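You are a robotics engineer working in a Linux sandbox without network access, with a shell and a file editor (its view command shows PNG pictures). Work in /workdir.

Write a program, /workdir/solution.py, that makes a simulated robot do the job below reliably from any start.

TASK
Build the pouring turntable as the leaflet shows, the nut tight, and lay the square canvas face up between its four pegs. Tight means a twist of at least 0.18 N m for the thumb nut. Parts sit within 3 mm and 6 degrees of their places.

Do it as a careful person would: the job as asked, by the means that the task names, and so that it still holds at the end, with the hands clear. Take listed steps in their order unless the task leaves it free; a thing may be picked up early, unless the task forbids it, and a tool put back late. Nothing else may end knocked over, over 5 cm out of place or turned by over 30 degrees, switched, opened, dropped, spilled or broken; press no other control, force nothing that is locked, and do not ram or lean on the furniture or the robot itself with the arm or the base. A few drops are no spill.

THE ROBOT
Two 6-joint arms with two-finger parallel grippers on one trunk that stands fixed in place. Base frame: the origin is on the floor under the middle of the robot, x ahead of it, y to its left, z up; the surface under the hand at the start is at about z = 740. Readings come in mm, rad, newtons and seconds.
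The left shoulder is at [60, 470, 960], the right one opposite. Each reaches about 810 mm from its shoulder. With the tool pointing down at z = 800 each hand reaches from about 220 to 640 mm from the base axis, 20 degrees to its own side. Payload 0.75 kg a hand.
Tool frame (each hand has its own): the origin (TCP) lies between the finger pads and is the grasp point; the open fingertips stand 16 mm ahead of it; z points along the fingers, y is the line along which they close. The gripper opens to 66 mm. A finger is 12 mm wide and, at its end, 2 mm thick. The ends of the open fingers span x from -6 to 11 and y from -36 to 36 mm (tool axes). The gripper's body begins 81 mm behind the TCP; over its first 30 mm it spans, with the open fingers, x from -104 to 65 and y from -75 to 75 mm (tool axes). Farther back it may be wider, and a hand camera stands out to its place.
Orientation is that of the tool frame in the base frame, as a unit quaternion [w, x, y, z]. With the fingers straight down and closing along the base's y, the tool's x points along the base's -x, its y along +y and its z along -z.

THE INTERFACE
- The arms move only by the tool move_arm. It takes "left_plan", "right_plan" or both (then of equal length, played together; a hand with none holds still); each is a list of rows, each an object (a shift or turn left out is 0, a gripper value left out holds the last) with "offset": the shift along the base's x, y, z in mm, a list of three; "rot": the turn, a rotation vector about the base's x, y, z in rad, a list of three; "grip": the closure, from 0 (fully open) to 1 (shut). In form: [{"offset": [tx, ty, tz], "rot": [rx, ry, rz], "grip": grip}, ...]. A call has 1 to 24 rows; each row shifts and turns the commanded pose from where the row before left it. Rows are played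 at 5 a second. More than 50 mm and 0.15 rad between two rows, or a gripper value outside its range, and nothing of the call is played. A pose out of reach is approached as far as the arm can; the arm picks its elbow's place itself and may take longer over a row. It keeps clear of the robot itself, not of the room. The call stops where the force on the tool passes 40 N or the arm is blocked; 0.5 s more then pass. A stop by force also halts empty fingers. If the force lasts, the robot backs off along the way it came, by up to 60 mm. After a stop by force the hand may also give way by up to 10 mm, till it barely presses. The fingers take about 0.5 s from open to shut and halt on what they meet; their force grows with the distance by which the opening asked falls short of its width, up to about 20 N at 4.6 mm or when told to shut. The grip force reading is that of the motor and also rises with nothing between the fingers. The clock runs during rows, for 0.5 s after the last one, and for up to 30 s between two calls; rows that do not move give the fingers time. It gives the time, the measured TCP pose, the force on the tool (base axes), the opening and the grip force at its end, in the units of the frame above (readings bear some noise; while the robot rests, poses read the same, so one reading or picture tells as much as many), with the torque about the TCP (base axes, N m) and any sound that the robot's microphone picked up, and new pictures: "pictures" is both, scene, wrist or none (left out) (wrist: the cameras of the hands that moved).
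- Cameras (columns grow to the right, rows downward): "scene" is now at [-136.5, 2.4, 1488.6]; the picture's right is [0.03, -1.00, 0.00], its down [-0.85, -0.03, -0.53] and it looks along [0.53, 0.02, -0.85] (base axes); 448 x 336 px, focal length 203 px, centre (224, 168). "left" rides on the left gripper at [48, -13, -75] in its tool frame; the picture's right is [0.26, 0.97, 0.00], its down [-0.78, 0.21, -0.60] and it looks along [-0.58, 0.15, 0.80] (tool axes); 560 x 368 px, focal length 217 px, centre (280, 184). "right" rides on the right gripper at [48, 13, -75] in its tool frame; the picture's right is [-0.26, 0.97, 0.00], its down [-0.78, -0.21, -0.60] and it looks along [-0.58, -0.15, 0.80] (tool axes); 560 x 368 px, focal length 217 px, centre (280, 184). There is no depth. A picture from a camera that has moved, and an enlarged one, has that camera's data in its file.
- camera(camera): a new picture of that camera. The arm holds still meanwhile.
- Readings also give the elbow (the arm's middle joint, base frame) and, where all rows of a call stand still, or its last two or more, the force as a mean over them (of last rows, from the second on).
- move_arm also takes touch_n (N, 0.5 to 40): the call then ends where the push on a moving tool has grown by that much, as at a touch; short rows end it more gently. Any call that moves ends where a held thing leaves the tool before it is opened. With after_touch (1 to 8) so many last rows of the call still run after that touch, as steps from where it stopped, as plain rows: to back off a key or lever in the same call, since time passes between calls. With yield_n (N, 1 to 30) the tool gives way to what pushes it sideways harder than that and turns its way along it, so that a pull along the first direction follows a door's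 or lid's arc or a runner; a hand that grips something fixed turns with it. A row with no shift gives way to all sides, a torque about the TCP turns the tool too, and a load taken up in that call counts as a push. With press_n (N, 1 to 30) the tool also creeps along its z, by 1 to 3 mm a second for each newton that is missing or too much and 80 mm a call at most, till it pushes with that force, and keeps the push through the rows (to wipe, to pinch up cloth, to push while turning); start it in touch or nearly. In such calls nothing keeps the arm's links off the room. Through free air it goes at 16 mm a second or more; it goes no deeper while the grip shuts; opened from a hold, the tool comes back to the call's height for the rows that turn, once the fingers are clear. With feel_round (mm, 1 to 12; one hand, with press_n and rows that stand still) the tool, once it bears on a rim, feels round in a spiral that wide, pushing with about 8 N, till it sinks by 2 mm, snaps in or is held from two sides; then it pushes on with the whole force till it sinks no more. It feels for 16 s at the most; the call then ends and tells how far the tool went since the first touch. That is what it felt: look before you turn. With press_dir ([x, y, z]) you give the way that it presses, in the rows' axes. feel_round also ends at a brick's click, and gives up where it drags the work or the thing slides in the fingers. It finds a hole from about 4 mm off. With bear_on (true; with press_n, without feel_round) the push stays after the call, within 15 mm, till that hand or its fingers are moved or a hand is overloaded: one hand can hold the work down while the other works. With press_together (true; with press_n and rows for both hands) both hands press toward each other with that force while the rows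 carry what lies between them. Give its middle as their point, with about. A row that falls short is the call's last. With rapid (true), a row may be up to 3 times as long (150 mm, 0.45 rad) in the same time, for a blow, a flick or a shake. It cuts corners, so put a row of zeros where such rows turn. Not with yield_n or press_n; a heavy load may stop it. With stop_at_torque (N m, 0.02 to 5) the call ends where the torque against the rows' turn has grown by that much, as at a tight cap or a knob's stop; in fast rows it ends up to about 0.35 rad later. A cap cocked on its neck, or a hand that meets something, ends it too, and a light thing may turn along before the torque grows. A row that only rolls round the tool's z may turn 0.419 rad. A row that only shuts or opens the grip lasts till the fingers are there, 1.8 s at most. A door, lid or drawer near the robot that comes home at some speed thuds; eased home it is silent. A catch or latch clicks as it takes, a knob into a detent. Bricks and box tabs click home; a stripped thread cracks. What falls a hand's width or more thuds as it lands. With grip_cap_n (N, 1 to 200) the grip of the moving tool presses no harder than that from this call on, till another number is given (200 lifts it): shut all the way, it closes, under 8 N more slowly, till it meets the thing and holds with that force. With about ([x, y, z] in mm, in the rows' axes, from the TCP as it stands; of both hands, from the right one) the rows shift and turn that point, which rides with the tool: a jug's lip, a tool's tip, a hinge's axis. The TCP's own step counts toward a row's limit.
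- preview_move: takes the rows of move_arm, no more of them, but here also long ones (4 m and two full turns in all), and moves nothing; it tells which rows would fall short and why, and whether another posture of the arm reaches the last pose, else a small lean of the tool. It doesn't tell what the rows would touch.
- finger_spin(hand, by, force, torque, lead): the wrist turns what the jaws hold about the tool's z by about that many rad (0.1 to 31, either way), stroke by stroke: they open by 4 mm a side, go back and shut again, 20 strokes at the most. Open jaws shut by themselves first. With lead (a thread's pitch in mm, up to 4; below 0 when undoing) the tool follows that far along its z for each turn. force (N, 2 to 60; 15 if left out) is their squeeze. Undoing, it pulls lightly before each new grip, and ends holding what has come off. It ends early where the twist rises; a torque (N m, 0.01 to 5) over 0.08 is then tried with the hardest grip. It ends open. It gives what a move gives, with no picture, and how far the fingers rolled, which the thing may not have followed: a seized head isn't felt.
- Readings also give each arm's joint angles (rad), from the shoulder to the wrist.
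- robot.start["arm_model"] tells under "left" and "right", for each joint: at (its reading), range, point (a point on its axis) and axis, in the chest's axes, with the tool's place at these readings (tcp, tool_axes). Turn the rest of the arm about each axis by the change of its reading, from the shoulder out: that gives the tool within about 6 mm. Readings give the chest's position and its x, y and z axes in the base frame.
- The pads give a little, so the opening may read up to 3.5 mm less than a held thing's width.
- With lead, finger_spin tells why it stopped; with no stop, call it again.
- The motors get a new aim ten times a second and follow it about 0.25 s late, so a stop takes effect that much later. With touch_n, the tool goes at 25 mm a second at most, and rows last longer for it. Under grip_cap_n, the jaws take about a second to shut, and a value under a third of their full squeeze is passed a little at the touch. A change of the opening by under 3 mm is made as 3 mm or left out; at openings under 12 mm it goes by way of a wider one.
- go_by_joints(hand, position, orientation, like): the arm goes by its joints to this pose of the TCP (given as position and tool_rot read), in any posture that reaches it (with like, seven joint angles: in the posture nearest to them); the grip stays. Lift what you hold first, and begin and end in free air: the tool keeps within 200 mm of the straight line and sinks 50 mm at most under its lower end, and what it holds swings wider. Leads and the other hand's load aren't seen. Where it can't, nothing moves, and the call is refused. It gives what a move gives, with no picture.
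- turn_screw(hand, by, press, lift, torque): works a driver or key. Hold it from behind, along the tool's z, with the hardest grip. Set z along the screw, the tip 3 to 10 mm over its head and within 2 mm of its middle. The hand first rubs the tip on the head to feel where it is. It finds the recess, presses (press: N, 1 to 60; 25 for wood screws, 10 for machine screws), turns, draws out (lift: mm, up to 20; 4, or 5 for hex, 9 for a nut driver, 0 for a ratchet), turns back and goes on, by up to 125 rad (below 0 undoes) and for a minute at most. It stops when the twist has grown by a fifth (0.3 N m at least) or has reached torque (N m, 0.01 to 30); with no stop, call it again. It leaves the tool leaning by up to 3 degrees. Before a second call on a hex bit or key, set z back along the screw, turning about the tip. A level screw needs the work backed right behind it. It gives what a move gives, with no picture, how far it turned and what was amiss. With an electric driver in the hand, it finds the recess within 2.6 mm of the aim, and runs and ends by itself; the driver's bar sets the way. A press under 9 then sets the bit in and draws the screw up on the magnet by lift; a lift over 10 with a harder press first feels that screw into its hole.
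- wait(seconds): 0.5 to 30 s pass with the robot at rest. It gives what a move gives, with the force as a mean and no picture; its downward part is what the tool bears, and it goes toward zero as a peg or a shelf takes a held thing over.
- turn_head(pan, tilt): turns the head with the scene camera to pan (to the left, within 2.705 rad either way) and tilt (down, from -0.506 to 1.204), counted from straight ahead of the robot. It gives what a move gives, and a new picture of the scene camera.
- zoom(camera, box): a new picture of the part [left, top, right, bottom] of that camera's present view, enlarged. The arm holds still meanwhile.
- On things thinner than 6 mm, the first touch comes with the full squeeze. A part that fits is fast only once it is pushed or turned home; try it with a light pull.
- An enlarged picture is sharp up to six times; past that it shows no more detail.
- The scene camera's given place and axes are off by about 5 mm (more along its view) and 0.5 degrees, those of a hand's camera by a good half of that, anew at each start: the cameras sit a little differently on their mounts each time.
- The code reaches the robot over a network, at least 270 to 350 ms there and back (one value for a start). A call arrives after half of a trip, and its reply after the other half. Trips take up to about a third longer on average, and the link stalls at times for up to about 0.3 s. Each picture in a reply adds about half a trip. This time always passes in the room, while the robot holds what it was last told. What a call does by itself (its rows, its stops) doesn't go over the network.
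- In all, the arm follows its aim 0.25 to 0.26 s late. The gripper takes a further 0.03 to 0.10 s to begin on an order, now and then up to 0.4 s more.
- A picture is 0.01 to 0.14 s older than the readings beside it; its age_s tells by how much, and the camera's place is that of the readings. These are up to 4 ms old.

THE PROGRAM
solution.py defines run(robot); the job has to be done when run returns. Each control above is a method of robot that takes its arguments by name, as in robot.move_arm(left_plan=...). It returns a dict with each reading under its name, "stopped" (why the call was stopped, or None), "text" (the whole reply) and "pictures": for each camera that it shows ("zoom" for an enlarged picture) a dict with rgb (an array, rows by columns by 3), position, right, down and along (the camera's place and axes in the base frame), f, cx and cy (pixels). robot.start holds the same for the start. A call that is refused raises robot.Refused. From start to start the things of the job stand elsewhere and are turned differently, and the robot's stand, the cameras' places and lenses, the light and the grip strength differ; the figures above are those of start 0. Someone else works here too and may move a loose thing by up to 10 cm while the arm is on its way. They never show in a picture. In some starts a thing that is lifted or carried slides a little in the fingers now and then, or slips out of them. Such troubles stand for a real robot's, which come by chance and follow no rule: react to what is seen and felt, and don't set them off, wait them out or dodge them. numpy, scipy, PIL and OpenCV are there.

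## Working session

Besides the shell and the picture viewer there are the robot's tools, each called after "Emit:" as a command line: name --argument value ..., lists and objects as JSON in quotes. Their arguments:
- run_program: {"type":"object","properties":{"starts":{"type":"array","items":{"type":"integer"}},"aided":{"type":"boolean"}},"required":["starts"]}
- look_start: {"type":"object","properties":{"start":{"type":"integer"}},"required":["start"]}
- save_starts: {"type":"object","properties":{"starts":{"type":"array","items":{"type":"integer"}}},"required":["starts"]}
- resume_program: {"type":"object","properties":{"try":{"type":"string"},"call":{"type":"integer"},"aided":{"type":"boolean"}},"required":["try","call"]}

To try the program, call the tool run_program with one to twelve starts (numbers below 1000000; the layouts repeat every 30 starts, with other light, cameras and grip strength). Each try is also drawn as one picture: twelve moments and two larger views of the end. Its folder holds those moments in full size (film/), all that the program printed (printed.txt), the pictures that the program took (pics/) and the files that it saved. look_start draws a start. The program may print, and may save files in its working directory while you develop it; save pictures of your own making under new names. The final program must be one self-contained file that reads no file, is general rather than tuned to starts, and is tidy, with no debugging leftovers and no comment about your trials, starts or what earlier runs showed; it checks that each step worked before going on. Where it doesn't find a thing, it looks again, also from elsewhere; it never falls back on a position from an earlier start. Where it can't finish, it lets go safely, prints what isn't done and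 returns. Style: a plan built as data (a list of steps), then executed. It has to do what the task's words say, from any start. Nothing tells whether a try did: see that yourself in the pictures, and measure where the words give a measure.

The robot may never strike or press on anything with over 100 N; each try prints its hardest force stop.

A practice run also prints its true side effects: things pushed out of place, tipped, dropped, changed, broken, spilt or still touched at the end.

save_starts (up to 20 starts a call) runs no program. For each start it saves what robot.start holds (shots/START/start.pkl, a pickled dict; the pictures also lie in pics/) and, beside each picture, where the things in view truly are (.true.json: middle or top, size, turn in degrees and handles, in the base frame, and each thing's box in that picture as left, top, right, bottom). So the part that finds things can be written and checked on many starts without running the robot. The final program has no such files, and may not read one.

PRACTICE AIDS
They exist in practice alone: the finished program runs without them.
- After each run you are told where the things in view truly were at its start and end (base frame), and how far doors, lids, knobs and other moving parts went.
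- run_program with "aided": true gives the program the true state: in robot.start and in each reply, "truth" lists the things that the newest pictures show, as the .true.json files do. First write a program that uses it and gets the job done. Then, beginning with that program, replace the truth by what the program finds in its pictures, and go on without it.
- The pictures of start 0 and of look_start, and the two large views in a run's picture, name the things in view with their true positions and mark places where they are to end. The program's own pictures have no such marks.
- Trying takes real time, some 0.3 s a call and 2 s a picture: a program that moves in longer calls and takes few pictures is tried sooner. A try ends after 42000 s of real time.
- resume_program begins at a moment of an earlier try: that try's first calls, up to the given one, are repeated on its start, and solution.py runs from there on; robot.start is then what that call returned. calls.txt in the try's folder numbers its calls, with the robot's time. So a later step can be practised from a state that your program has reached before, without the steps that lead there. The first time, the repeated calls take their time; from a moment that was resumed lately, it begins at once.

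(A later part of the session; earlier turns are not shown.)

```bash
cd /workdir; ls; ls src dev; wc -l src/*
```

```text
dev
listtruth.py
pics
runs
shots
solution.py
src
start0
dev:
ba.pkl
base.py
colours.pkl
ds_005_start0.pkl
ds_007_start1.pkl
ds_007_start2.pkl
ds_007_start3.pkl
ds_007_start9.pkl
ex1.py
ex2.py
ex3.py
ex4.py
ex5.py
ex6.py
ex7.py
ex8.py
fit0.py
mont.py
rec.py
rows.pkl
show7.py
show7b.py
show7c.py
show7d.py
t1.pkl
t1.py
t10.py
t2.py
t3.py
t4.py
t5.py
t6.py
t7.py
t8.py
t9.py
v1.py
v2.py
v3.py

src:
10_geometry.py
20_arm.py
30_shapes.py
40_vision.py
50_world.py
60_hand.py
  121 src/10_geometry.py
  117 src/20_arm.py
  211 src/30_shapes.py
   81 src/40_vision.py
  308 src/50_world.py
  115 src/60_hand.py
  953 total
```

```bash
cd /workdir; cat src/10_geometry.py src/20_arm.py
```

```text
"""Builds the pouring turntable and lays the canvas between its pegs.

Lengths are in mm, angles in rad. A pose is a 4x4 matrix; a twist is (shift, turn).
One Kalman filter holds the arms' and cameras' calibration together with the poses of
all things; it is fed by fitting edge models of the things to the pictures.
"""
import itertools
import math
from dataclasses import dataclass, field

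import cv2
import numpy as np

TABLE = 740.0
SIDES = ("left", "right")


class Trouble(Exception):
    """A step did not work out."""


# ---------------------------------------------------------------- geometry

def rotation(vector):
    return cv2.Rodrigues(np.asarray(vector, float))[0]


def rotation_vector(R):
    w = np.array([R[2, 1] - R[1, 2], R[0, 2] - R[2, 0], R[1, 0] - R[0, 1]]) / 2
    sine, cosine = np.linalg.norm(w), (np.trace(R) - 1) / 2
    if sine < 1e-6:
        return w if cosine > 0 else cv2.Rodrigues(R.copy())[0].ravel()
    return w / sine * math.atan2(sine, cosine)


def pose(R=None, t=(0, 0, 0)):
    T = np.eye(4)
    if R is not None:
        T[:3, :3] = R
    T[:3, 3] = t
    return T


def shift(x=0.0, y=0.0, z=0.0):
    return pose(t=(x, y, z))


def turn_x(a):
    c, s = math.cos(a), math.sin(a)
    return np.array([[1, 0, 0, 0], [0, c, -s, 0], [0, s, c, 0], [0, 0, 0, 1]])


def turn_y(a):
    c, s = math.cos(a), math.sin(a)
    return np.array([[c, 0, s, 0], [0, 1, 0, 0], [-s, 0, c, 0], [0, 0, 0, 1]])


def turn_z(a):
    c, s = math.cos(a), math.sin(a)
    return np.array([[c, -s, 0, 0], [s, c, 0, 0], [0, 0, 1, 0], [0, 0, 0, 1]])


def inverse(T):
    return pose(T[:3, :3].T, -T[:3, :3].T @ T[:3, 3])


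def from_twist(x):
    return pose(rotation(x[3:]), x[:3])


def to_twist(T):
    return np.r_[T[:3, 3], rotation_vector(T[:3, :3])]


def step_between(A, B):
    """The shift and the turn, in base axes, that take pose A to pose B."""
    return np.r_[B[:3, 3] - A[:3, 3], rotation_vector(B[:3, :3] @ A[:3, :3].T)]


def stepped(T, step):
    return pose(rotation(step[3:]) @ T[:3, :3], T[:3, 3] + step[:3])


def adjoint(T):
    """Maps a twist in the frame T to the same motion in the frame that T is given in."""
    R, (x, y, z) = T[:3, :3], T[:3, 3]
    A = np.zeros((6, 6))
    A[:3, :3] = A[3:, 3:] = R
    A[:3, 3:] = np.array([[0, -z, y], [z, 0, -x], [-y, x, 0]]) @ R
    return A


def apply(T, points):
    return np.asarray(points, float) @ T[:3, :3].T + T[:3, 3]


def from_quaternion(q):
    w, x, y, z = np.asarray(q, float) / np.linalg.norm(q)
    return np.array([[1 - 2 * (y * y + z * z), 2 * (x * y - w * z), 2 * (x * z + w * y)],
                     [2 * (x * y + w * z), 1 - 2 * (x * x + z * z), 2 * (y * z - w * x)],
                     [2 * (x * z - w * y), 2 * (y * z + w * x), 1 - 2 * (x * x + y * y)]])


def heading(T):
    return math.atan2(T[1, 0], T[0, 0])


def tilt(T):
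    return math.acos(max(-1.0, min(1.0, T[2, 2])))


def wrap(angle, period=2 * math.pi):
    return (angle + period / 2) % period - period / 2


def apart(a, b):
    """Distance between two points or poses, seen from above."""
    a, b = (p[:2, 3] if np.ndim(p) == 2 else np.asarray(p[:2]) for p in (a, b))
    return float(np.linalg.norm(a - b))


# ---------------------------------------------------------------- arms

class Kinematics:
    """One arm as the robot's own model has it."""

    JOINTS = [0, 1, 3, 4, 5, 6]
    AXES = [2, 1, 1, 2, 1, 2]
    CRANK, UPPER, FOREARM, HAND = 59.55, 300.0, 299.9, 199.8

    def __init__(self, start, side):
        model = start["arm_model"][side]
        self.shoulder = np.array(model["point"][1]) + start["chest position"]
        self.signs = np.array([-1, 1, 1, -1, 1, -1]) if side == "left" else np.ones(6)
        self.low, self.high = np.array(model["range"])[self.JOINTS].T

    def frames(self, q):
        """The frame of each joint, and last that of the tool."""
        turret = pose(t=self.shoulder) @ turn_z(q[0])
        upper = turret @ turn_y(q[1])
        elbow = upper @ shift(self.CRANK, 0, self.UPPER) @ turn_y(q[2])
        forearm = elbow @ shift(z=self.FOREARM) @ turn_z(q[3])
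        wrist = forearm @ turn_y(q[4])
        flange = wrist @ turn_z(q[5])
        return [turret, upper, elbow, forearm, wrist, flange, flange @ shift(z=self.HAND)]

    def tool(self, q):
        return self.frames(q)[-1]

    def jacobian(self, q, origin=(0, 0, 0)):
        frames = np.array(self.frames(q)[:6])
        axes = frames[np.arange(6), :3, self.AXES]
        return np.vstack([np.cross(frames[:, :3, 3] - origin, axes).T, axes.T])

    def solve(self, T, near=None):
        """Joint angles for a tool pose, in the posture nearest to near; None if too far."""
        x, y, z = T[:3, 3] - self.HAND * T[:3, 2] - self.shoulder
        upper, crank = math.hypot(self.CRANK, self.UPPER), math.atan2(self.CRANK, self.UPPER)
        cosine = (x * x + y * y + z * z - upper ** 2 - self.FOREARM ** 2) / (2 * upper * self.FOREARM)
        if abs(cosine) > 1:
            return None
        bend = math.acos(cosine)
        q0, q2 = math.atan2(y, x), bend + crank
        q1 = (math.atan2(math.hypot(x, y), z) - crank
              - math.atan2(self.FOREARM * math.sin(bend), upper + self.FOREARM * cosine))
        M = (turn_z(q0) @ turn_y(q1 + q2)).T @ T
        q3, q4, q5 = math.atan2(M[1, 2], M[0, 2]), tilt(M), math.atan2(M[2, 1], -M[2, 0])
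        postures = [np.array([q0, q1, q2, q3, q4, q5]),
                    np.array([q0, q1, q2, wrap(q3 + math.pi), -q4, wrap(q5 + math.pi)])]
        return min(postures, key=lambda q: abs(q[3] - (0 if near is None else near[3])))

    def margin(self, q):
        """How far the joints stay from their ends, and the elbow from being straight."""
        return min((q - self.low).min(), (self.high - q).min(), q[2] - 0.4)

    def refine(self, q, T):
        """The coarse joint readings, sharpened by the tool's pose."""
        weights = np.array([20, 20, 20, 1500, 1500, 1500.0])
        here = self.tool(q)
        J = self.jacobian(q, here[:3, 3]) * weights[:, None]
        return q + np.linalg.solve(J.T @ J + 1000.0 ** 2 * np.eye(6), J.T @ (step_between(here, T) * weights))


class Arm:
    """Drives one arm in its joints, allowing for the dead band that friction gives each."""

    def __init__(self, robot, side):
        self.robot, self.side = robot, side
        self.kinematics = Kinematics(robot.start, side)
        self.band = np.array([4, 11, 10, 2.5, 3, 5]) * 1e-3
        self.lead = np.zeros(6)
        self.read(robot.start)

    def read(self, reply):
        get = lambda name: reply[f"{self.side}_{name}"]
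        joints = np.array(get("joint angles"))[Kinematics.JOINTS] * self.kinematics.signs
        self.q = self.kinematics.refine(joints, pose(from_quaternion(get("tool_rot")), get("position")))
        self.gap = get("finger_gap")
        self.force, self.torque = np.array(get("force")), np.array(get("torque"))

    def rows(self, path, speed):
        """Rows through the joint angles in path, each of speed mm at most."""
        poses = [self.kinematics.tool(q) for q in path]
        rows = []
        for (qa, qb), (A, B) in zip(itertools.pairwise(path), itertools.pairwise(poses)):
            step = step_between(A, B)
            count = math.ceil(max(np.linalg.norm(step[:3]) / speed, np.abs(qb - qa).max() / 0.1,
                                  np.linalg.norm(step[3:]) / 0.12, 1e-6))
            between = [self.kinematics.tool(q) for q in np.linspace(qa, qb, count + 1)]
            for A, B in itertools.pairwise(between):
                step = step_between(A, B)
                rows.append({"offset": step[:3].tolist(), "rot": step[3:].tolist()})
        return rows

    def play(self, rows, **options):
        for first in range(0, len(rows), 24):
            reply = self.robot.move_arm(**{f"{self.side}_plan": rows[first:first + 24]}, **options)
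            self.read(reply)
            if reply["stopped"]:
                self.lead[:] = 0
                break
        return reply

    def drive(self, path, speed=35.0, least=0.0, rest=0, **options):
        """Goes through the joint angles in path; joints within least of their aim stay."""
        start, lead = self.q, self.lead
        aims, before = [start + lead], start
        for q in path:
            moving = np.abs(q - before) > least
            lead = np.where(moving, np.sign(q - before) * self.band, lead)
            before = np.where(moving, q, before)
            aims.append(before + lead)
        reply = self.play(self.rows(aims, speed) + [{}] * rest, **options)
        if not reply["stopped"]:
            self.lead = np.clip(aims[-1] - self.q, -self.band, self.band)
        return reply
```

```bash
cd /workdir; cat src/30_shapes.py src/40_vision.py
```

```text
# ---------------------------------------------------------------- shapes

@dataclass
class Circle:
    radius: float
    z: float
    x: float = 0.0

    @property
    def length(self):
        return 2 * math.pi * self.radius

    def sample(self, s, eye):
        c, n = np.cos(2 * np.pi * s), np.sin(2 * np.pi * s)
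        return np.c_[self.x + self.radius * c, self.radius * n, 0 * s + self.z], np.c_[-n, c, 0 * s]


@dataclass
class Line:
    a: tuple
    b: tuple

    @property
    def length(self):
        return math.dist(self.a, self.b)

    def sample(self, s, eye):
        along = np.subtract(self.b, self.a)
        return self.a + np.outer(s, along), np.tile(along / self.length, (len(s), 1))


@dataclass
class Cylinder:
    """An upright cylinder; as an edge, its two flanks."""
    radius: float
    low: float
    high: float

    @property
    def length(self):
        return 2 * (self.high - self.low)

    def sample(self, s, eye):
        half = math.acos(min(1.0, self.radius / max(math.hypot(eye[0], eye[1]), 1e-6)))
        angle = math.atan2(eye[1], eye[0]) + half * (-1.0) ** np.arange(len(s))
        points = np.c_[self.radius * np.cos(angle), self.radius * np.sin(angle),
                       self.low + s * (self.high - self.low)]
        return points, np.tile([0, 0, 1.0], (len(s), 1))

    def hides(self, points, rays, grow):
        with np.errstate(all="ignore"):
            a, b = ((z - points[:, 2]) / rays[:, 2] for z in (self.low - grow, self.high + grow))
            rr, rp = (rays[:, :2] ** 2).sum(1), (rays[:, :2] * points[:, :2]).sum(1)
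            root = np.sqrt(rp ** 2 - rr * ((points[:, :2] ** 2).sum(1) - (self.radius + grow) ** 2))
            enter = np.maximum(np.minimum(a, b), (-rp - root) / rr)
            leave = np.minimum(np.maximum(a, b), (-rp + root) / rr)
            return np.maximum(enter, 0) < np.minimum(leave, 1)

    def distance(self, points):
        out = np.c_[np.hypot(points[:, 0], points[:, 1]) - self.radius,
                    np.maximum(self.low - points[:, 2], points[:, 2] - self.high)]
        return np.linalg.norm(np.maximum(out, 0), axis=1) + np.minimum(out.max(1), 0)


class Convex:
    """The points p with normal . p <= offset for each of its faces."""

    def __init__(self, faces):
        faces = np.array(faces, float)
        faces /= np.linalg.norm(faces[:, :3], axis=1)[:, None]
        self.normals, self.offsets = faces[:, :3], faces[:, 3]

    def hides(self, points, rays, grow):
        rate = rays @ self.normals.T
        rate[np.abs(rate) < 1e-9] = 1e-9
        cross = (self.offsets + grow - points @ self.normals.T) / rate
        return np.where(rate < 0, cross, 0).max(1).clip(0) < np.where(rate > 0, cross, 1).min(1).clip(None, 1)

    def distance(self, points):
        return (points @ self.normals.T - self.offsets).max(1)


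def box(x0, x1, y0, y1, z0, z1):
    return Convex([(-1, 0, 0, -x0), (1, 0, 0, x1), (0, -1, 0, -y0), (0, 1, 0, y1),
                   (0, 0, -1, -z0), (0, 0, 1, z1)])


def rectangle(x0, x1, y0, y1, z):
    corners = [(x0, y0, z), (x1, y0, z), (x1, y1, z), (x0, y1, z), (x0, y0, z)]
    return [Line(a, b) for a, b in itertools.pairwise(corners)]


@dataclass
class Shape:
    """A thing in its own frame, whose origin lies in the middle of its underside."""
    edges: list
    solids: list
    colour: str = ""
    face: tuple = ()        # the face that shows the colour: half length, half width, height
    inner: float = 0.0      # within this radius that face shows something else
    period: float = 0.0     # the turn after which it looks the same; 0 for a round thing
    height: float = 0.0

    @property
    def radius(self):
        return math.hypot(*self.face[:2]) if self.period else self.face[0]

    def covers(self, x, y, grow=0.0):
        """Which places lie on the face, widened by grow."""
        if self.period:
            return (np.abs(x) <= self.face[0] + grow) & (np.abs(y) <= self.face[1] + grow)
        return np.hypot(x, y) <= self.face[0] + grow


def slab(half_length, half_width, height, colour, period=math.pi):
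    extent = (-half_length, half_length, -half_width, half_width)
    return Shape(rectangle(*extent, height), [box(*extent, 0, height)], colour,
                 (half_length, half_width, height), period=period, height=height)


def ring(radius, height, bore, colour, flanks=True):
    body = Cylinder(radius, 0, height)
    edges = [Circle(radius, height), Circle(bore, height)] + ([Circle(radius, 0), body] if flanks else [])
    return Shape(edges, [body], colour, (radius, radius, height), bore, height=height)


HOLE_REACH = 82.0       # from the middle of a cross arm to its end holes
END_HOLES = [Circle(4.3, 14, x) for x in (-HOLE_REACH, HOLE_REACH)]

SHAPES = {
    "foot": Shape([Circle(70, 10), Circle(70, 0), Circle(12, 24), Circle(12, 10), Cylinder(12, 10, 24),
                   Cylinder(5, 24, 60.5), Circle(5, 60.5), Circle(3.5, 62)],
                  [Cylinder(70, 0, 10), Cylinder(12, 10, 24), Cylinder(5, 24, 60.5), Cylinder(3.5, 60.5, 62)],
                  "dark", (70, 70, 10), 14, height=62),
    "bearing": ring(17.5, 11, 5.3, "grey", flanks=False),
    "hub": Shape([Circle(24, 28), Circle(24, 0), Cylinder(24, 0, 28), Cylinder(4, 28, 50), Circle(3, 51)],
                 [Cylinder(24, 0, 28), Cylinder(4, 28, 50)], "dark", (24, 24, 28), 6, height=51),
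    "blue arm": Shape(rectangle(-100, -15.6, -15, 15, 14) + rectangle(15.6, 100, -15, 15, 14) + END_HOLES
                      + [Circle(4.5, 6.7)] + [Line((-100, y, 0), (100, y, 0)) for y in (-15, 15)]
                      + [Line((-15.6, y, 6.7), (15.6, y, 6.7)) for y in (-15, 15)],
                      [box(-100, -15.6, -15, 15, 0, 14), box(15.6, 100, -15, 15, 0, 14),
                       box(-16, 16, -15, 15, 0, 6.7)], "blue", (100, 15, 14), 6, math.pi, 14),
    "pink arm": Shape(rectangle(-100, 100, -15, 15, 14) + END_HOLES + [Circle(4.5, 14)],
                      [box(-100, 100, -15, 15, 0, 14)], "pink", (100, 15, 14), 6, math.pi, 14),
    "washer": ring(12, 2, 4.3, "grey", flanks=False),
    "nut": ring(13.5, 11, 4.25, "brass"),
    "peg": Shape([Circle(14, 24), Circle(14, 12), Cylinder(14, 12, 24), Cylinder(6, 24, 34), Circle(6, 34),
                  Circle(6, 24), Circle(2, 38), Cylinder(4, 1, 12)],
                 [Cylinder(14, 12, 24), Cylinder(6, 24, 34), Cylinder(4, 0, 12), Cylinder(2, 34, 38)],
                 "yellow", (14, 14, 24), height=38),
    "canvas": slab(75, 75, 17, "white", math.pi / 2),
    "stand": slab(30, 65, 40, "wood"),
    "peg block": slab(105, 20, 16, "wood"),
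    "washer board": slab(55, 28, 8, "wood"),
    "rib": slab(4, 21, 8, "wood"),
    "leaflet": Shape([Line((0, -210, 4), (0, 210, 4))] + [Line((0, y, 4), (143, y, 264)) for y in (-210, 210)],
                     [Convex([(-260, 0, 143, 143 * 4), (1, 0, 0, 195), (0, -1, 0, 210), (0, 1, 0, 210),
                              (0, 0, 1, 266)])], "grey", (30, 210, 4), period=2 * math.pi, height=266),
    "deck": Shape([], [box(-400, 178, -700, 700, 0, 96)], face=(2000, 2000, 0)),
}


def finger_shape(gap):
    """Both fingers in the tool's frame."""
    edges, solids = [], []
    for s in (-1, 1):
        y = gap / 2
        inner, outer = np.array([-2.5, s * y, 16]), np.array([7.2, s * (y + 1.5), 16])
        edges += [Line(inner, (7.2, s * y, 16)),
                  Line(inner, inner + 25 * np.array([-0.34, s * 0.095, -1])),
                  Line(outer, outer + 25 * np.array([0.2, s * 0.435, -1]))]
        solids.append(Convex([(0, 0, 1, 16), (0, 0, -1, 80), (0, -s, 0, -y),
                              (0, s, 0.435, y + 1.5 + 0.435 * 16),
                              (-1, 0, 0.34, 2.5 + 0.34 * 16), (1, 0, 0.2, 7.2 + 0.2 * 16)]))
    return Shape(edges, solids, face=(90, 90, 0))


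def lattice(*ranges):
    """Points on the surface of a box that is given as (from, to, count) for each axis."""
    points = np.stack(np.meshgrid(*(np.linspace(*r) for r in ranges)), -1).reshape(-1, 3)
    return points[((points == points.min(0)) | (points == points.max(0))).any(1)]


def finger_points(gap):
    sections = []
    for back, s in itertools.product((0, 4, 9, 15, 22, 30, 39, 49, 60, 72, 85), (-1, 1)):
        wide = min(back, 64)
        sections.append(lattice((-2.7 - 0.34 * wide, 7.4 + 0.2 * wide, 4),
                                (s * gap / 2, s * (gap / 2 + 2 + 0.435 * wide), 2 if back < 20 else 3),
                                (16 - back, 16 - back, 1)))
    return np.vstack(sections)


def body_points(side):
    """The gripper's rail, its two cameras and the wrist, in the tool's frame."""
    y = -13 if side == "left" else 13
    return np.vstack([lattice((-33, 33, 5), (-75, 75, 11), (-115, -81, 3)),
                      lattice((38, 63, 3), (y - 12, y + 12, 3), (-92, -66, 3)),
                      lattice((-104, -45, 5), (-26, 26, 4), (-165, -98, 4)),
                      lattice((-40, 40, 4), (-40, 40, 4), (-235, -115, 6))])


def shape_points(shape):
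    """Points all over a thing's edges."""
    counts = [max(4, int(edge.length / 9)) for edge in shape.edges]
    points = np.vstack([edge.sample((np.arange(n) + 0.5) / n, (1e3, 0, 0))[0]
                        for edge, n in zip(shape.edges, counts)])
    top = points[points[:, 2] == shape.face[2]]
    return np.vstack([points, top * [1, 1, 0]]) if len(shape.solids) == 1 else points


# ---------------------------------------------------------------- pictures

def camera_pose(picture):
    u, _, v = np.linalg.svd(np.array([picture["right"], picture["down"], picture["along"]], float).T)
    return pose(u @ v, picture["position"])


def shows_colour(rgb, colour, strict):
    """Which of these colours, scaled so that the table is (140, 95, 65), belong to a class."""
    r, g, b = np.moveaxis(np.log(np.maximum(rgb, 2)), -1, 0)
    red, warm, light = r - g, g - b, np.log(np.maximum(rgb.mean(-1), 2) / 100)
    wide = 0.17 if strict else 0.23
    neutral, golden = (np.abs(red - 0.05) < wide) & (np.abs(warm) < wide), warm - red > 0.45
    bright = light - 2.5 * (red - 0.35)
    return {"dark": lambda: (neutral | (light < -1)) & (light < (-0.25 if strict else 0.5)),
            "grey": lambda: neutral & (light > (-0.3 if strict else -1.0)),
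            "white": lambda: neutral & (light > (0.3 if strict else 0.0)),
            "blue": lambda: red + warm < -0.4,
            "pink": lambda: red - warm > 0.5,
            "yellow": lambda: golden & (warm > 0.95) & (bright > 0) if strict else golden,
            "brass": lambda: golden & (bright < 0.1) if strict else warm - red > 0.2,
            "wood": lambda: (warm - red > (0.12 if strict else 0.06)) & (red > 0.1)}[colour]()


class View:
    """A picture together with the frame of the camera that took it."""

    def __init__(self, picture, camera):
        self.camera, self.rgb = camera, np.asarray(picture["rgb"], np.float32)
        self.focal, self.centre = picture["f"], np.array([picture["cx"], picture["cy"]]) - 0.5
        self.size = np.array(self.rgb.shape[1::-1])
        self.smooth = cv2.GaussianBlur(self.rgb, (0, 0), 0.8)
        self.cache, self.gains = {}, np.ones(3)

    def project(self, points):
        """Pixels of points that are given in the camera's frame."""
        return self.centre + self.focal * points[:, :2] / np.maximum(points[:, 2:], 1.0)

    def shows(self, points, border=4):
        pixels = self.project(points)
        return (points[:, 2] > 20) & (pixels > border).all(1) & (pixels < self.size - 1 - border).all(1)

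    def colours(self, points):
        """The colours at points of the base frame, which must be in the picture."""
        x, y = np.rint(self.project(apply(inverse(self.camera.pose), points))).astype(int).T
        return self.smooth[y, x] * self.gains

    def slopes(self, blur):
        if blur not in self.cache:
            image = cv2.GaussianBlur(self.rgb, (0, 0), blur) * blur / 8
            gx, gy = cv2.Sobel(image, -1, 1, 0), cv2.Sobel(image, -1, 0, 1)
            self.cache[blur] = np.dstack([(gx * gx).sum(2), (gx * gy).sum(2), (gy * gy).sum(2)])
        return self.cache[blur]

    def edge_support(self, pixels, normals, blur):
        """How well each set of pixels lies on edges that run across the normals."""
        x, y = np.moveaxis(np.clip(np.rint(pixels), 0, self.size - 1).astype(int), -1, 0)
        g = self.slopes(blur)[y, x]
        across = (g * np.c_[normals[:, 0] ** 2, 2 * normals.prod(1), normals[:, 1] ** 2]).sum(-1)
        along = g[..., 0] + g[..., 2] - across
        strength = np.maximum(np.sqrt(np.abs(across)) - np.sqrt(np.abs(along)), 0)
        return (strength / (strength + 6)).mean(-1)

    def nearest_edges(self, pixels, normals, spread):
        """The distance along each normal to the likeliest edge, and its weight."""
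        steps = np.arange(-int(3 * spread + 3), int(3 * spread + 3) + 0.1, 0.5)
        tangents = np.c_[normals[:, 1], -normals[:, 0]]
        profile = 0
        for aside in (-1.5, 0, 1.5):
            at = ((pixels + aside * tangents)[:, None] + steps[:, None] * normals[:, None]).astype(np.float32)
            profile = profile + cv2.remap(self.smooth, at[..., 0], at[..., 1], cv2.INTER_LINEAR,
                                          borderMode=cv2.BORDER_REPLICATE) / 3
        slope = np.linalg.norm(profile[:, 2:] - profile[:, :-2], axis=2)
        a, b, c = slope[:, :-2], slope[:, 1:-1], slope[:, 2:]
        peak = (b >= a) & (b > c) & (b > 2)
        distance = steps[2:-2] + 0.25 * (a - c) / np.minimum(a - 2 * b + c, -1e-6) * peak
        weight = peak * b / (b + 6) * np.exp(-0.5 * (distance / spread) ** 2)
        best = np.arange(len(pixels)), weight.argmax(1)
        return distance[best], weight[best]
```

```bash
cd /workdir; cat src/50_world.py src/60_hand.py
```

```text
# ---------------------------------------------------------------- the estimate of the world

class Frame:
    """A pose, known up to a twist in its own axes, that rides on a parent frame."""

    def __init__(self, world, parent, local, spread):
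        self.world, self.parent, self.local = world, parent, local
        self.slots = world.add(self, spread)

    @property
    def pose(self):
        return self.local if self.parent is None else self.parent.pose @ self.local

    def jacobian(self):
        """How the frame moves, as a twist in the base frame, with each entry of the filter."""
        J = np.zeros((6, len(self.world.covariance))) if self.parent is None else self.parent.jacobian()
        J[:, self.slots] += adjoint(self.pose)
        return J

    def correct(self, change):
        self.local = self.local @ from_twist(change)


class Flange:
    """Where an arm truly ends: its base is shifted and its joints read off by fixed amounts."""

    def __init__(self, world, arm):
        self.world, self.arm, self.local = world, arm, np.zeros(9)
        self.slots = world.add(self, [5, 5, 5, 0.012, 0.015, 0.025, 0.045, 0.045, 0.05])
        self.key = self.known = None

    def state(self):
        key = (self.arm.q.tobytes(), self.local.tobytes())
        if key != self.key:
            q, base = self.arm.q + self.local[3:], self.local[:3]
            self.key = key
            self.known = pose(t=base) @ self.arm.kinematics.tool(q), self.arm.kinematics.jacobian(q, -base)
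        return self.known

    @property
    def pose(self):
        return self.state()[0]

    def jacobian(self):
        J = np.zeros((6, len(self.world.covariance)))
        J[:, self.slots] = np.c_[np.eye(6)[:, :3], self.state()[1]]
        return J

    def correct(self, change):
        self.local = self.local + change


class Thing(Frame):
    def __init__(self, world, name, shape, parent=None):
        super().__init__(world, parent, np.eye(4), np.zeros(6))
        self.name, self.shape, self.known = name, shape, parent is not None


@dataclass
class Match:
    """How a thing's model fits a picture."""
    score: float = 0.0
    seen: float = 0.0       # the share of its edges that is in view
    surprise: float = 0.0   # how far it is from where it was expected, in standard deviations
    good: bool = False

    def __bool__(self):
        return self.good


class World:
    """The Kalman filter over all frames."""

    def __init__(self):
        self.frames, self.things, self.covariance = [], [], np.zeros((0, 0))

    def add(self, frame, spread):
        old = len(self.covariance)
        self.covariance = np.pad(self.covariance, (0, len(spread)))
        self.covariance[old:, old:] = np.diag(np.square(spread))
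        self.frames.append(frame)
        if isinstance(frame, Thing):
            self.things.append(frame)
        return slice(old, old + len(spread))

    def loosen(self, frame, spread, axes=None):
        """Adds doubt about a frame; axes is the pose, in that frame, in which spread is meant."""
        A = np.eye(len(spread)) if axes is None else adjoint(axes)
        self.covariance[frame.slots, frame.slots] += A @ np.diag(np.square(spread)) @ A.T

    def put(self, thing, parent, local, spread, axes=None):
        """Gives a thing a new place, forgetting the old one."""
        thing.parent, thing.local, thing.known = parent, local, True
        self.covariance[thing.slots] = self.covariance[:, thing.slots] = 0
        self.loosen(thing, spread, axes)

    def hand_over(self, thing, parent):
        """Lets a thing ride on another frame from where it is."""
        T, J = thing.pose, thing.jacobian()
        F = np.eye(len(self.covariance))
        F[thing.slots] = adjoint(inverse(T)) @ (J if parent is None else J - parent.jacobian())
        self.covariance = F @ self.covariance @ F.T
        thing.parent, thing.local = parent, T if parent is None else inverse(parent.pose) @ T

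    def fade(self, frame, spread, keep):
        """Lets a frame's estimate fade toward none, with that spread."""
        frame.local = from_twist(keep * to_twist(frame.local))
        self.covariance[frame.slots] *= keep
        self.covariance[:, frame.slots] *= keep
        self.loosen(frame, np.array(spread) * math.sqrt(1 - keep ** 2))

    def snapshot(self):
        return [frame.local for frame in self.frames]

    def restore(self, snapshot, change=None):
        for frame, local in zip(self.frames, snapshot):
            frame.local = local
            if change is not None:
                frame.correct(change[frame.slots])

    @staticmethod
    def relative(thing, other):
        """How the thing moves against another frame, in its own axes, with each entry of the filter."""
        return adjoint(inverse(thing.pose)) @ (thing.jacobian() - other.jacobian())

    def in_sight(self, view, points, skip=None):
        """Which points of the base frame are in the picture and not behind something."""
        camera = view.camera.pose
        visible = view.shows(apply(inverse(camera), points))
        for other in self.things:
            if other is skip or not other.known or not visible.any():
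                continue
            back = inverse(other.pose)
            near, eye = apply(back, points[visible]), apply(back, camera[:3, 3])
            rays = eye - near
            share = np.clip(-(near * rays).sum(1) / (rays * rays).sum(1), 0, 1)
            if np.linalg.norm(near + share[:, None] * rays, axis=1).min() > other.shape.radius + other.shape.height:
                continue
            grow = 1.0 if other.name == "fingers" else -0.12
            visible[visible] = ~np.any([solid.hides(near, rays, grow) for solid in other.shape.solids], 0)
        return visible

    def outline(self, view, thing):
        """Points and tangents of the thing's edges that should be seen, and their share of all."""
        T = thing.pose
        eye = apply(inverse(T), view.camera.pose[:3, 3])
        density = view.focal / max(np.linalg.norm(eye), 30) / 4
        counts = [int(np.clip(edge.length * density, 4, 70)) for edge in thing.shape.edges]
        samples = [edge.sample((np.arange(n) + 0.5) / n, eye) for edge, n in zip(thing.shape.edges, counts)]
        points, tangents = (np.vstack(part) for part in zip(*samples))
        if thing.name == "fingers":
            facing = np.ones(len(points), bool)
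        else:
            facing = ~np.any([solid.hides(points, eye - points, -0.12) for solid in thing.shape.solids], 0)
        points, tangents = points[facing], tangents[facing]
        visible = self.in_sight(view, apply(T, points), skip=thing)
        return points[visible], tangents[visible], visible.mean() if len(points) else 0.0

    @staticmethod
    def linearise(view, M, points, tangents):
        """Pixels and normals of edge points, and how the pixels move with a twist of the thing."""
        at = apply(M, points)
        lens = np.zeros((len(at), 2, 3))
        lens[:, 0, 0] = lens[:, 1, 1] = 1
        lens[:, :, 2] = -at[:, :2] / at[:, 2:]
        lens = lens * (view.focal / at[:, 2])[:, None, None] @ M[:3, :3]
        along = np.einsum("nij,nj->ni", lens, tangents)
        normals = np.c_[-along[:, 1], along[:, 0]] / (np.linalg.norm(along, axis=1)[:, None] + 1e-9)
        motion = np.concatenate([lens, np.cross(points[:, None], lens)], axis=2)
        return view.project(at), normals, motion, np.einsum("ni,nij->nj", normals, motion)

    @staticmethod
    def sweep(view, pixels, normals, motion, rows, doubt):
        """Searches the likely twists on a grid; gives the best and the grid's step in pixels."""
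        values, vectors = np.linalg.eigh(doubt)
        root = vectors * np.sqrt(np.maximum(values, 0))
        _, spreads, ways = np.linalg.svd(rows @ root / math.sqrt(len(rows)), full_matrices=False)
        if spreads[0] < 1.5:
            return None, 0.0
        step = 1.5
        while np.prod(2 * np.floor(3.2 * spreads / step) + 1) > 6000:
            step *= 1.25
        ranges = [np.arange(-n, n + 1) * step / max(s, 1e-9)
                  for s, n in zip(spreads, np.floor(3.2 * spreads / step))]
        grid = np.stack(np.meshgrid(*ranges), -1).reshape(-1, len(ranges))
        grid = grid[np.linalg.norm(grid, axis=1) < 3.6]
        twists = grid @ ways @ root.T
        some = np.linspace(0, len(pixels) - 1, min(len(pixels), 120)).astype(int)
        moved = pixels[some] + np.einsum("nij,kj->kni", motion[some], twists)
        support = view.edge_support(moved, normals[some], min(6, max(1, round(step * 0.6))))
        return twists[(support - 0.006 * (grid ** 2).sum(1)).argmax()], step

    def fit(self, view, thing, search=None, commit=True):
        """Fits the thing's edges to a picture and, if they fit, learns from it.

        search is the spread of the search in the thing's axes, if not that of the filter.
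        """
        points, tangents, seen = self.outline(view, thing)
        if len(points) < 12 or seen < 0.2:
            return Match()
        eye = apply(inverse(thing.pose), view.camera.pose[:3, 3])
        pixel = np.linalg.norm(eye) / view.focal
        size = min(thing.shape.radius, 40)
        slack = np.diag([0.05 ** 2 + (0.15 * pixel) ** 2] * 3 + [(0.1 / size) ** 2 + (0.3 * pixel / size) ** 2] * 3)
        slack[:3, :3] += np.outer(eye, eye) * ((0.02 ** 2 + (0.15 * pixel) ** 2) / size ** 2)
        before, P = self.snapshot(), self.covariance
        change, own = np.zeros(len(P)), np.zeros(6)
        H = self.relative(thing, view.camera)
        doubt = H @ P @ H.T + slack if search is None else np.diag(np.square(search))
        spreads, sweeps = [2.5, 1.8, 1.3, 1.0, 1.0], 3
        while spreads:
            M = inverse(view.camera.pose) @ thing.pose @ from_twist(own)
            pixels, normals, motion, rows = self.linearise(view, M, points, tangents)
            twist, step = self.sweep(view, pixels, normals, motion, rows, doubt) if sweeps else (None, 0)
            if twist is not None:
                information = rows.T @ rows / len(rows) / (0.4 * step) ** 2
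                pull = information @ twist
                doubt = doubt @ np.linalg.inv(np.eye(6) + information / 4 @ doubt)
                sweeps -= 1
            else:
                sweeps, spread = 0, spreads.pop(0)
                distance, weight = view.nearest_edges(pixels, normals, spread)
                information = rows.T @ (rows * weight[:, None]) / spread ** 2
                pull = rows.T @ (weight * distance) / spread ** 2
            H = self.relative(thing, view.camera)
            prior = H @ P @ H.T + slack
            gain = np.linalg.inv(np.eye(6) + information @ prior)
            push = gain @ (pull + information @ (H @ change + own))
            change, own = P @ H.T @ push, slack @ push
            self.restore(before, change)
            if sweeps or len(spreads) == 3:
                points, tangents, seen = self.outline(view, thing)
                if len(points) < 12:
                    self.restore(before)
                    return Match()
        match = Match(float(weight.mean()), seen, math.sqrt(max(push @ prior @ push, 0)))
        match.good = match.score > 0.33 and match.surprise < 6 and self.has_colour(view, thing)
        if match.good and commit:
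            P = P - P @ H.T @ gain @ information @ H @ P
            self.covariance = (P + P.T) / 2
        else:
            self.restore(before)
        return match

    def has_colour(self, view, thing):
        shape = thing.shape
        if not shape.colour or thing.name == "leaflet":
            return True
        x, y = np.mgrid[-1:1:11j, -1:1:11j].reshape(2, -1) * np.array(shape.face[:2])[:, None]
        on_face = shape.covers(x, y, -1.5) & (np.hypot(x, y) > shape.inner + 1)
        points = apply(thing.pose, np.c_[x, y, 0 * x + shape.face[2]][on_face])
        points = points[self.in_sight(view, points)]
        return len(points) < 6 or shows_colour(view.colours(points), shape.colour, False).mean() > 0.4

    def balance(self, view):
        """Sets a picture's colour gains by the bare table; False if too little of it is seen."""
        camera = view.camera.pose
        pixels = np.mgrid[0.05:0.95:24j, 0.05:0.95:16j].reshape(2, -1).T * view.size
        rays = np.c_[(pixels - view.centre) / view.focal, np.ones(len(pixels))] @ camera[:3, :3].T
        rays = rays[rays[:, 2] < -0.1]
        points = camera[:3, 3] + rays * ((TABLE + 0.5 - camera[2, 3]) / rays[:, 2:])
        points = points[(np.abs(points[:, 0] - 410) < 210) & (np.abs(points[:, 1]) < 480)]
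        points = points[self.in_sight(view, points)]
        if len(points) < 30:
            return False
        view.gains = np.ones(3)
        view.gains = np.array([140, 95, 65]) / np.maximum(np.median(view.colours(points), 0), 5)
        return True

    def candidates(self, view, thing, level):
        """Places at which a thing that stands on that level might be, by its colour, best first."""
        shape = thing.shape
        cell = 1.5 if shape.radius < 30 else 3.0
        x, y = np.mgrid[150:780:cell, -540:540:cell]
        points = np.c_[x.ravel(), y.ravel(), np.full(x.size, level + shape.face[2] + 0.5)]
        camera = view.camera.pose
        valid = self.in_sight(view, points, skip=thing) & (view.focal > 0.42 * np.linalg.norm(points - camera[:3, 3], axis=1))
        if valid.sum() < 50:
            return []
        hit = np.zeros(x.size, np.float32)
        hit[valid] = shows_colour(view.colours(points[valid]), shape.colour, True)
        hit, valid = hit.reshape(x.shape), valid.reshape(x.shape).astype(np.float32)
        rim = min(20, 0.3 * shape.radius + 3)
        half = int((shape.radius + 2 * rim) / cell)
        u, v = np.mgrid[-half:half + 1, -half:half + 1] * cell
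        best, yaws = np.full(x.shape, -1.0), np.zeros(x.shape)
        angles = np.arange(0, shape.period, 8 / shape.radius) if shape.period else [0.0]
        for yaw in np.arange(-0.5, 0.5, 0.03) if thing.name == "leaflet" else angles:
            a, b = u * math.cos(yaw) + v * math.sin(yaw), v * math.cos(yaw) - u * math.sin(yaw)
            inside = shape.covers(a, b) & (np.hypot(a, b) >= shape.inner)
            around = shape.covers(a, b, rim + 2) & ~shape.covers(a, b, 2)
            if thing.name == "leaflet":
                inside, around = inside & (a > 0), (inside & (a < -3)) | (around & (a > 0) & (a < shape.face[0]))
            (sum_in, seen_in), (sum_out, seen_out) = (
                [cv2.filter2D(image, -1, (mask / mask.sum()).astype(np.float32), borderType=cv2.BORDER_CONSTANT)
                 for image in (hit, valid)] for mask in (inside, around))
            score = sum_in / (seen_in + 0.03) - 0.8 * sum_out / (seen_out + 0.03)
            score = np.where(seen_in > 0.45, score, -1)
            yaws[score > best] = yaw
            best = np.maximum(best, score)
        found = []
        while len(found) < 5 and best.max() > 0.3:
            at = np.unravel_index(best.argmax(), best.shape)
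            found.append(shift(x[at], y[at], level) @ turn_z(yaws[at]))
            best[np.hypot(x - x[at], y - y[at]) < shape.radius] = -1
        return found


# ---------------------------------------------------------------- cameras and hands

class Camera(Frame):
    """A camera, a little off its given mount."""

    def __init__(self, world, robot, name, parent, local, spread):
        super().__init__(world, parent, local, spread)
        self.robot, self.name, self.gains = robot, name, np.ones(3)
        self.wide = View(robot.start["pictures"][name], self)

    def frame_points(self, points, border):
        """The part of the picture that holds these points."""
        pixels, size = self.wide.project(apply(inverse(self.pose), points)), self.wide.size
        low, high = np.clip(pixels.min(0) - border, 0, size), np.clip(pixels.max(0) + border, 0, size)
        extent = size * min(0.999, max(0.25, *((high - low) / size)))
        corner = np.clip((low + high - extent) / 2, 0, size - extent - 1e-3)
        return np.r_[corner, corner + extent]

    def shoot(self, part=None):
        if part is None:
            reply = self.robot.camera(camera=self.name)
        else:
            reply = self.robot.zoom(camera=self.name, box=part.tolist())
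        picture = next(iter(reply["pictures"].values()))
        self.note(camera_pose(picture))
        view = View(picture, self)
        if self.world.balance(view):
            self.gains = view.gains
        view.gains = self.gains
        return view

    def note(self, given):
        """Takes over the pose that the robot gives with a picture."""
        self.parent.local = given


class HandCamera(Camera):
    def __init__(self, world, robot, arm, tool):
        given = camera_pose(robot.start["pictures"][arm.side])
        self.arm, self.mount, self.last = arm, inverse(arm.kinematics.tool(arm.q)) @ given, arm.q
        super().__init__(world, robot, arm.side, tool, self.mount, [3, 3, 3, 0.007, 0.007, 0.007])

    def note(self, given):
        self.arm.q = self.arm.kinematics.refine(self.arm.q, given @ inverse(self.mount))
        self.world.fade(self.parent, Hand.PLAY, math.exp(-0.002 - np.linalg.norm(self.arm.q - self.last) / 4))
        self.last = self.arm.q


class Hand:
    """An arm with its gripper and camera, handled by the poses that it truly takes."""

    PLAY = [1, 1, 1, 0.003, 0.003, 0.003]    # what the arm's calibration leaves unexplained
    OPEN = 66.0

    def __init__(self, world, robot, side):
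        self.world, self.side, self.sign = world, side, 1 if side == "left" else -1
        self.arm = Arm(robot, side)
        self.kinematics = self.arm.kinematics
        self.flange = Flange(world, self.arm)
        self.tool = Frame(world, self.flange, np.eye(4), self.PLAY)
        self.camera = HandCamera(world, robot, self.arm, self.tool)
        self.fingers = Thing(world, "fingers", finger_shape(self.arm.gap), self.tool)
        self.body, self.held = body_points(side), None

    def true_pose(self, q):
        return pose(t=self.flange.local[:3]) @ self.kinematics.tool(q + self.flange.local[3:]) @ self.tool.local

    def joints_for(self, T, near=None):
        """The joint readings at which the tool truly has this pose; None if it cannot."""
        q = self.kinematics.solve(pose(t=-self.flange.local[:3]) @ T @ inverse(self.tool.local), near)
        if q is None:
            return None
        q = q - self.flange.local[3:]
        return q if self.kinematics.margin(q) > 0.02 else None

    def bearing_of(self, T):
        """The direction from the shoulder to a pose, seen from above."""
        x, y = T[:2, 3] - self.kinematics.shoulder[:2]
        return math.atan2(y, x)

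    def reach_to(self, T):
        return apart(T, self.kinematics.shoulder)

    def points(self, gap, load=None):
        """Points on the hand, and on its load, in the tool's frame."""
        parts = [finger_points(gap), self.body]
        if load is not None:
            parts.append(apply(load[1], shape_points(load[0])))
        return np.vstack(parts)

    def set_gap(self, gap):
        reply = self.arm.play([{"grip": float(np.clip(1 - gap / self.OPEN, 0, 1))}, {}])
        self.fingers.shape = finger_shape(self.arm.gap)
        return reply

    def nudge(self, move, turn=(0, 0, 0), speed=8.0, **options):
        """Shifts and turns the tool a little."""
        q = self.arm.q + self.flange.local[3:]
        J = self.kinematics.jacobian(q, self.kinematics.tool(q)[:3, 3])
        weights = np.array([1, 1, 1, 200, 200, 200])
        change = np.linalg.solve((J.T * weights ** 2) @ J + 9 * np.eye(6), (J.T * weights ** 2) @ np.r_[move, turn])
        return self.arm.drive([self.arm.q + change], speed, **options)

    def settle(self, goal, within=1.5, tries=5):
        """Corrects the tool's pose till it is near the goal; tells whether it is."""
        for attempt in range(tries + 1):
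            error = step_between(self.tool.pose, goal)
            askew = np.linalg.norm(error[3:]) > 0.016
            if np.linalg.norm(error[:3]) < within and not askew:
                return True
            if attempt < tries:
                self.nudge(error[:3] * 0.85, error[3:] * askew)
        return np.linalg.norm(error[:3]) < 2 * within
```

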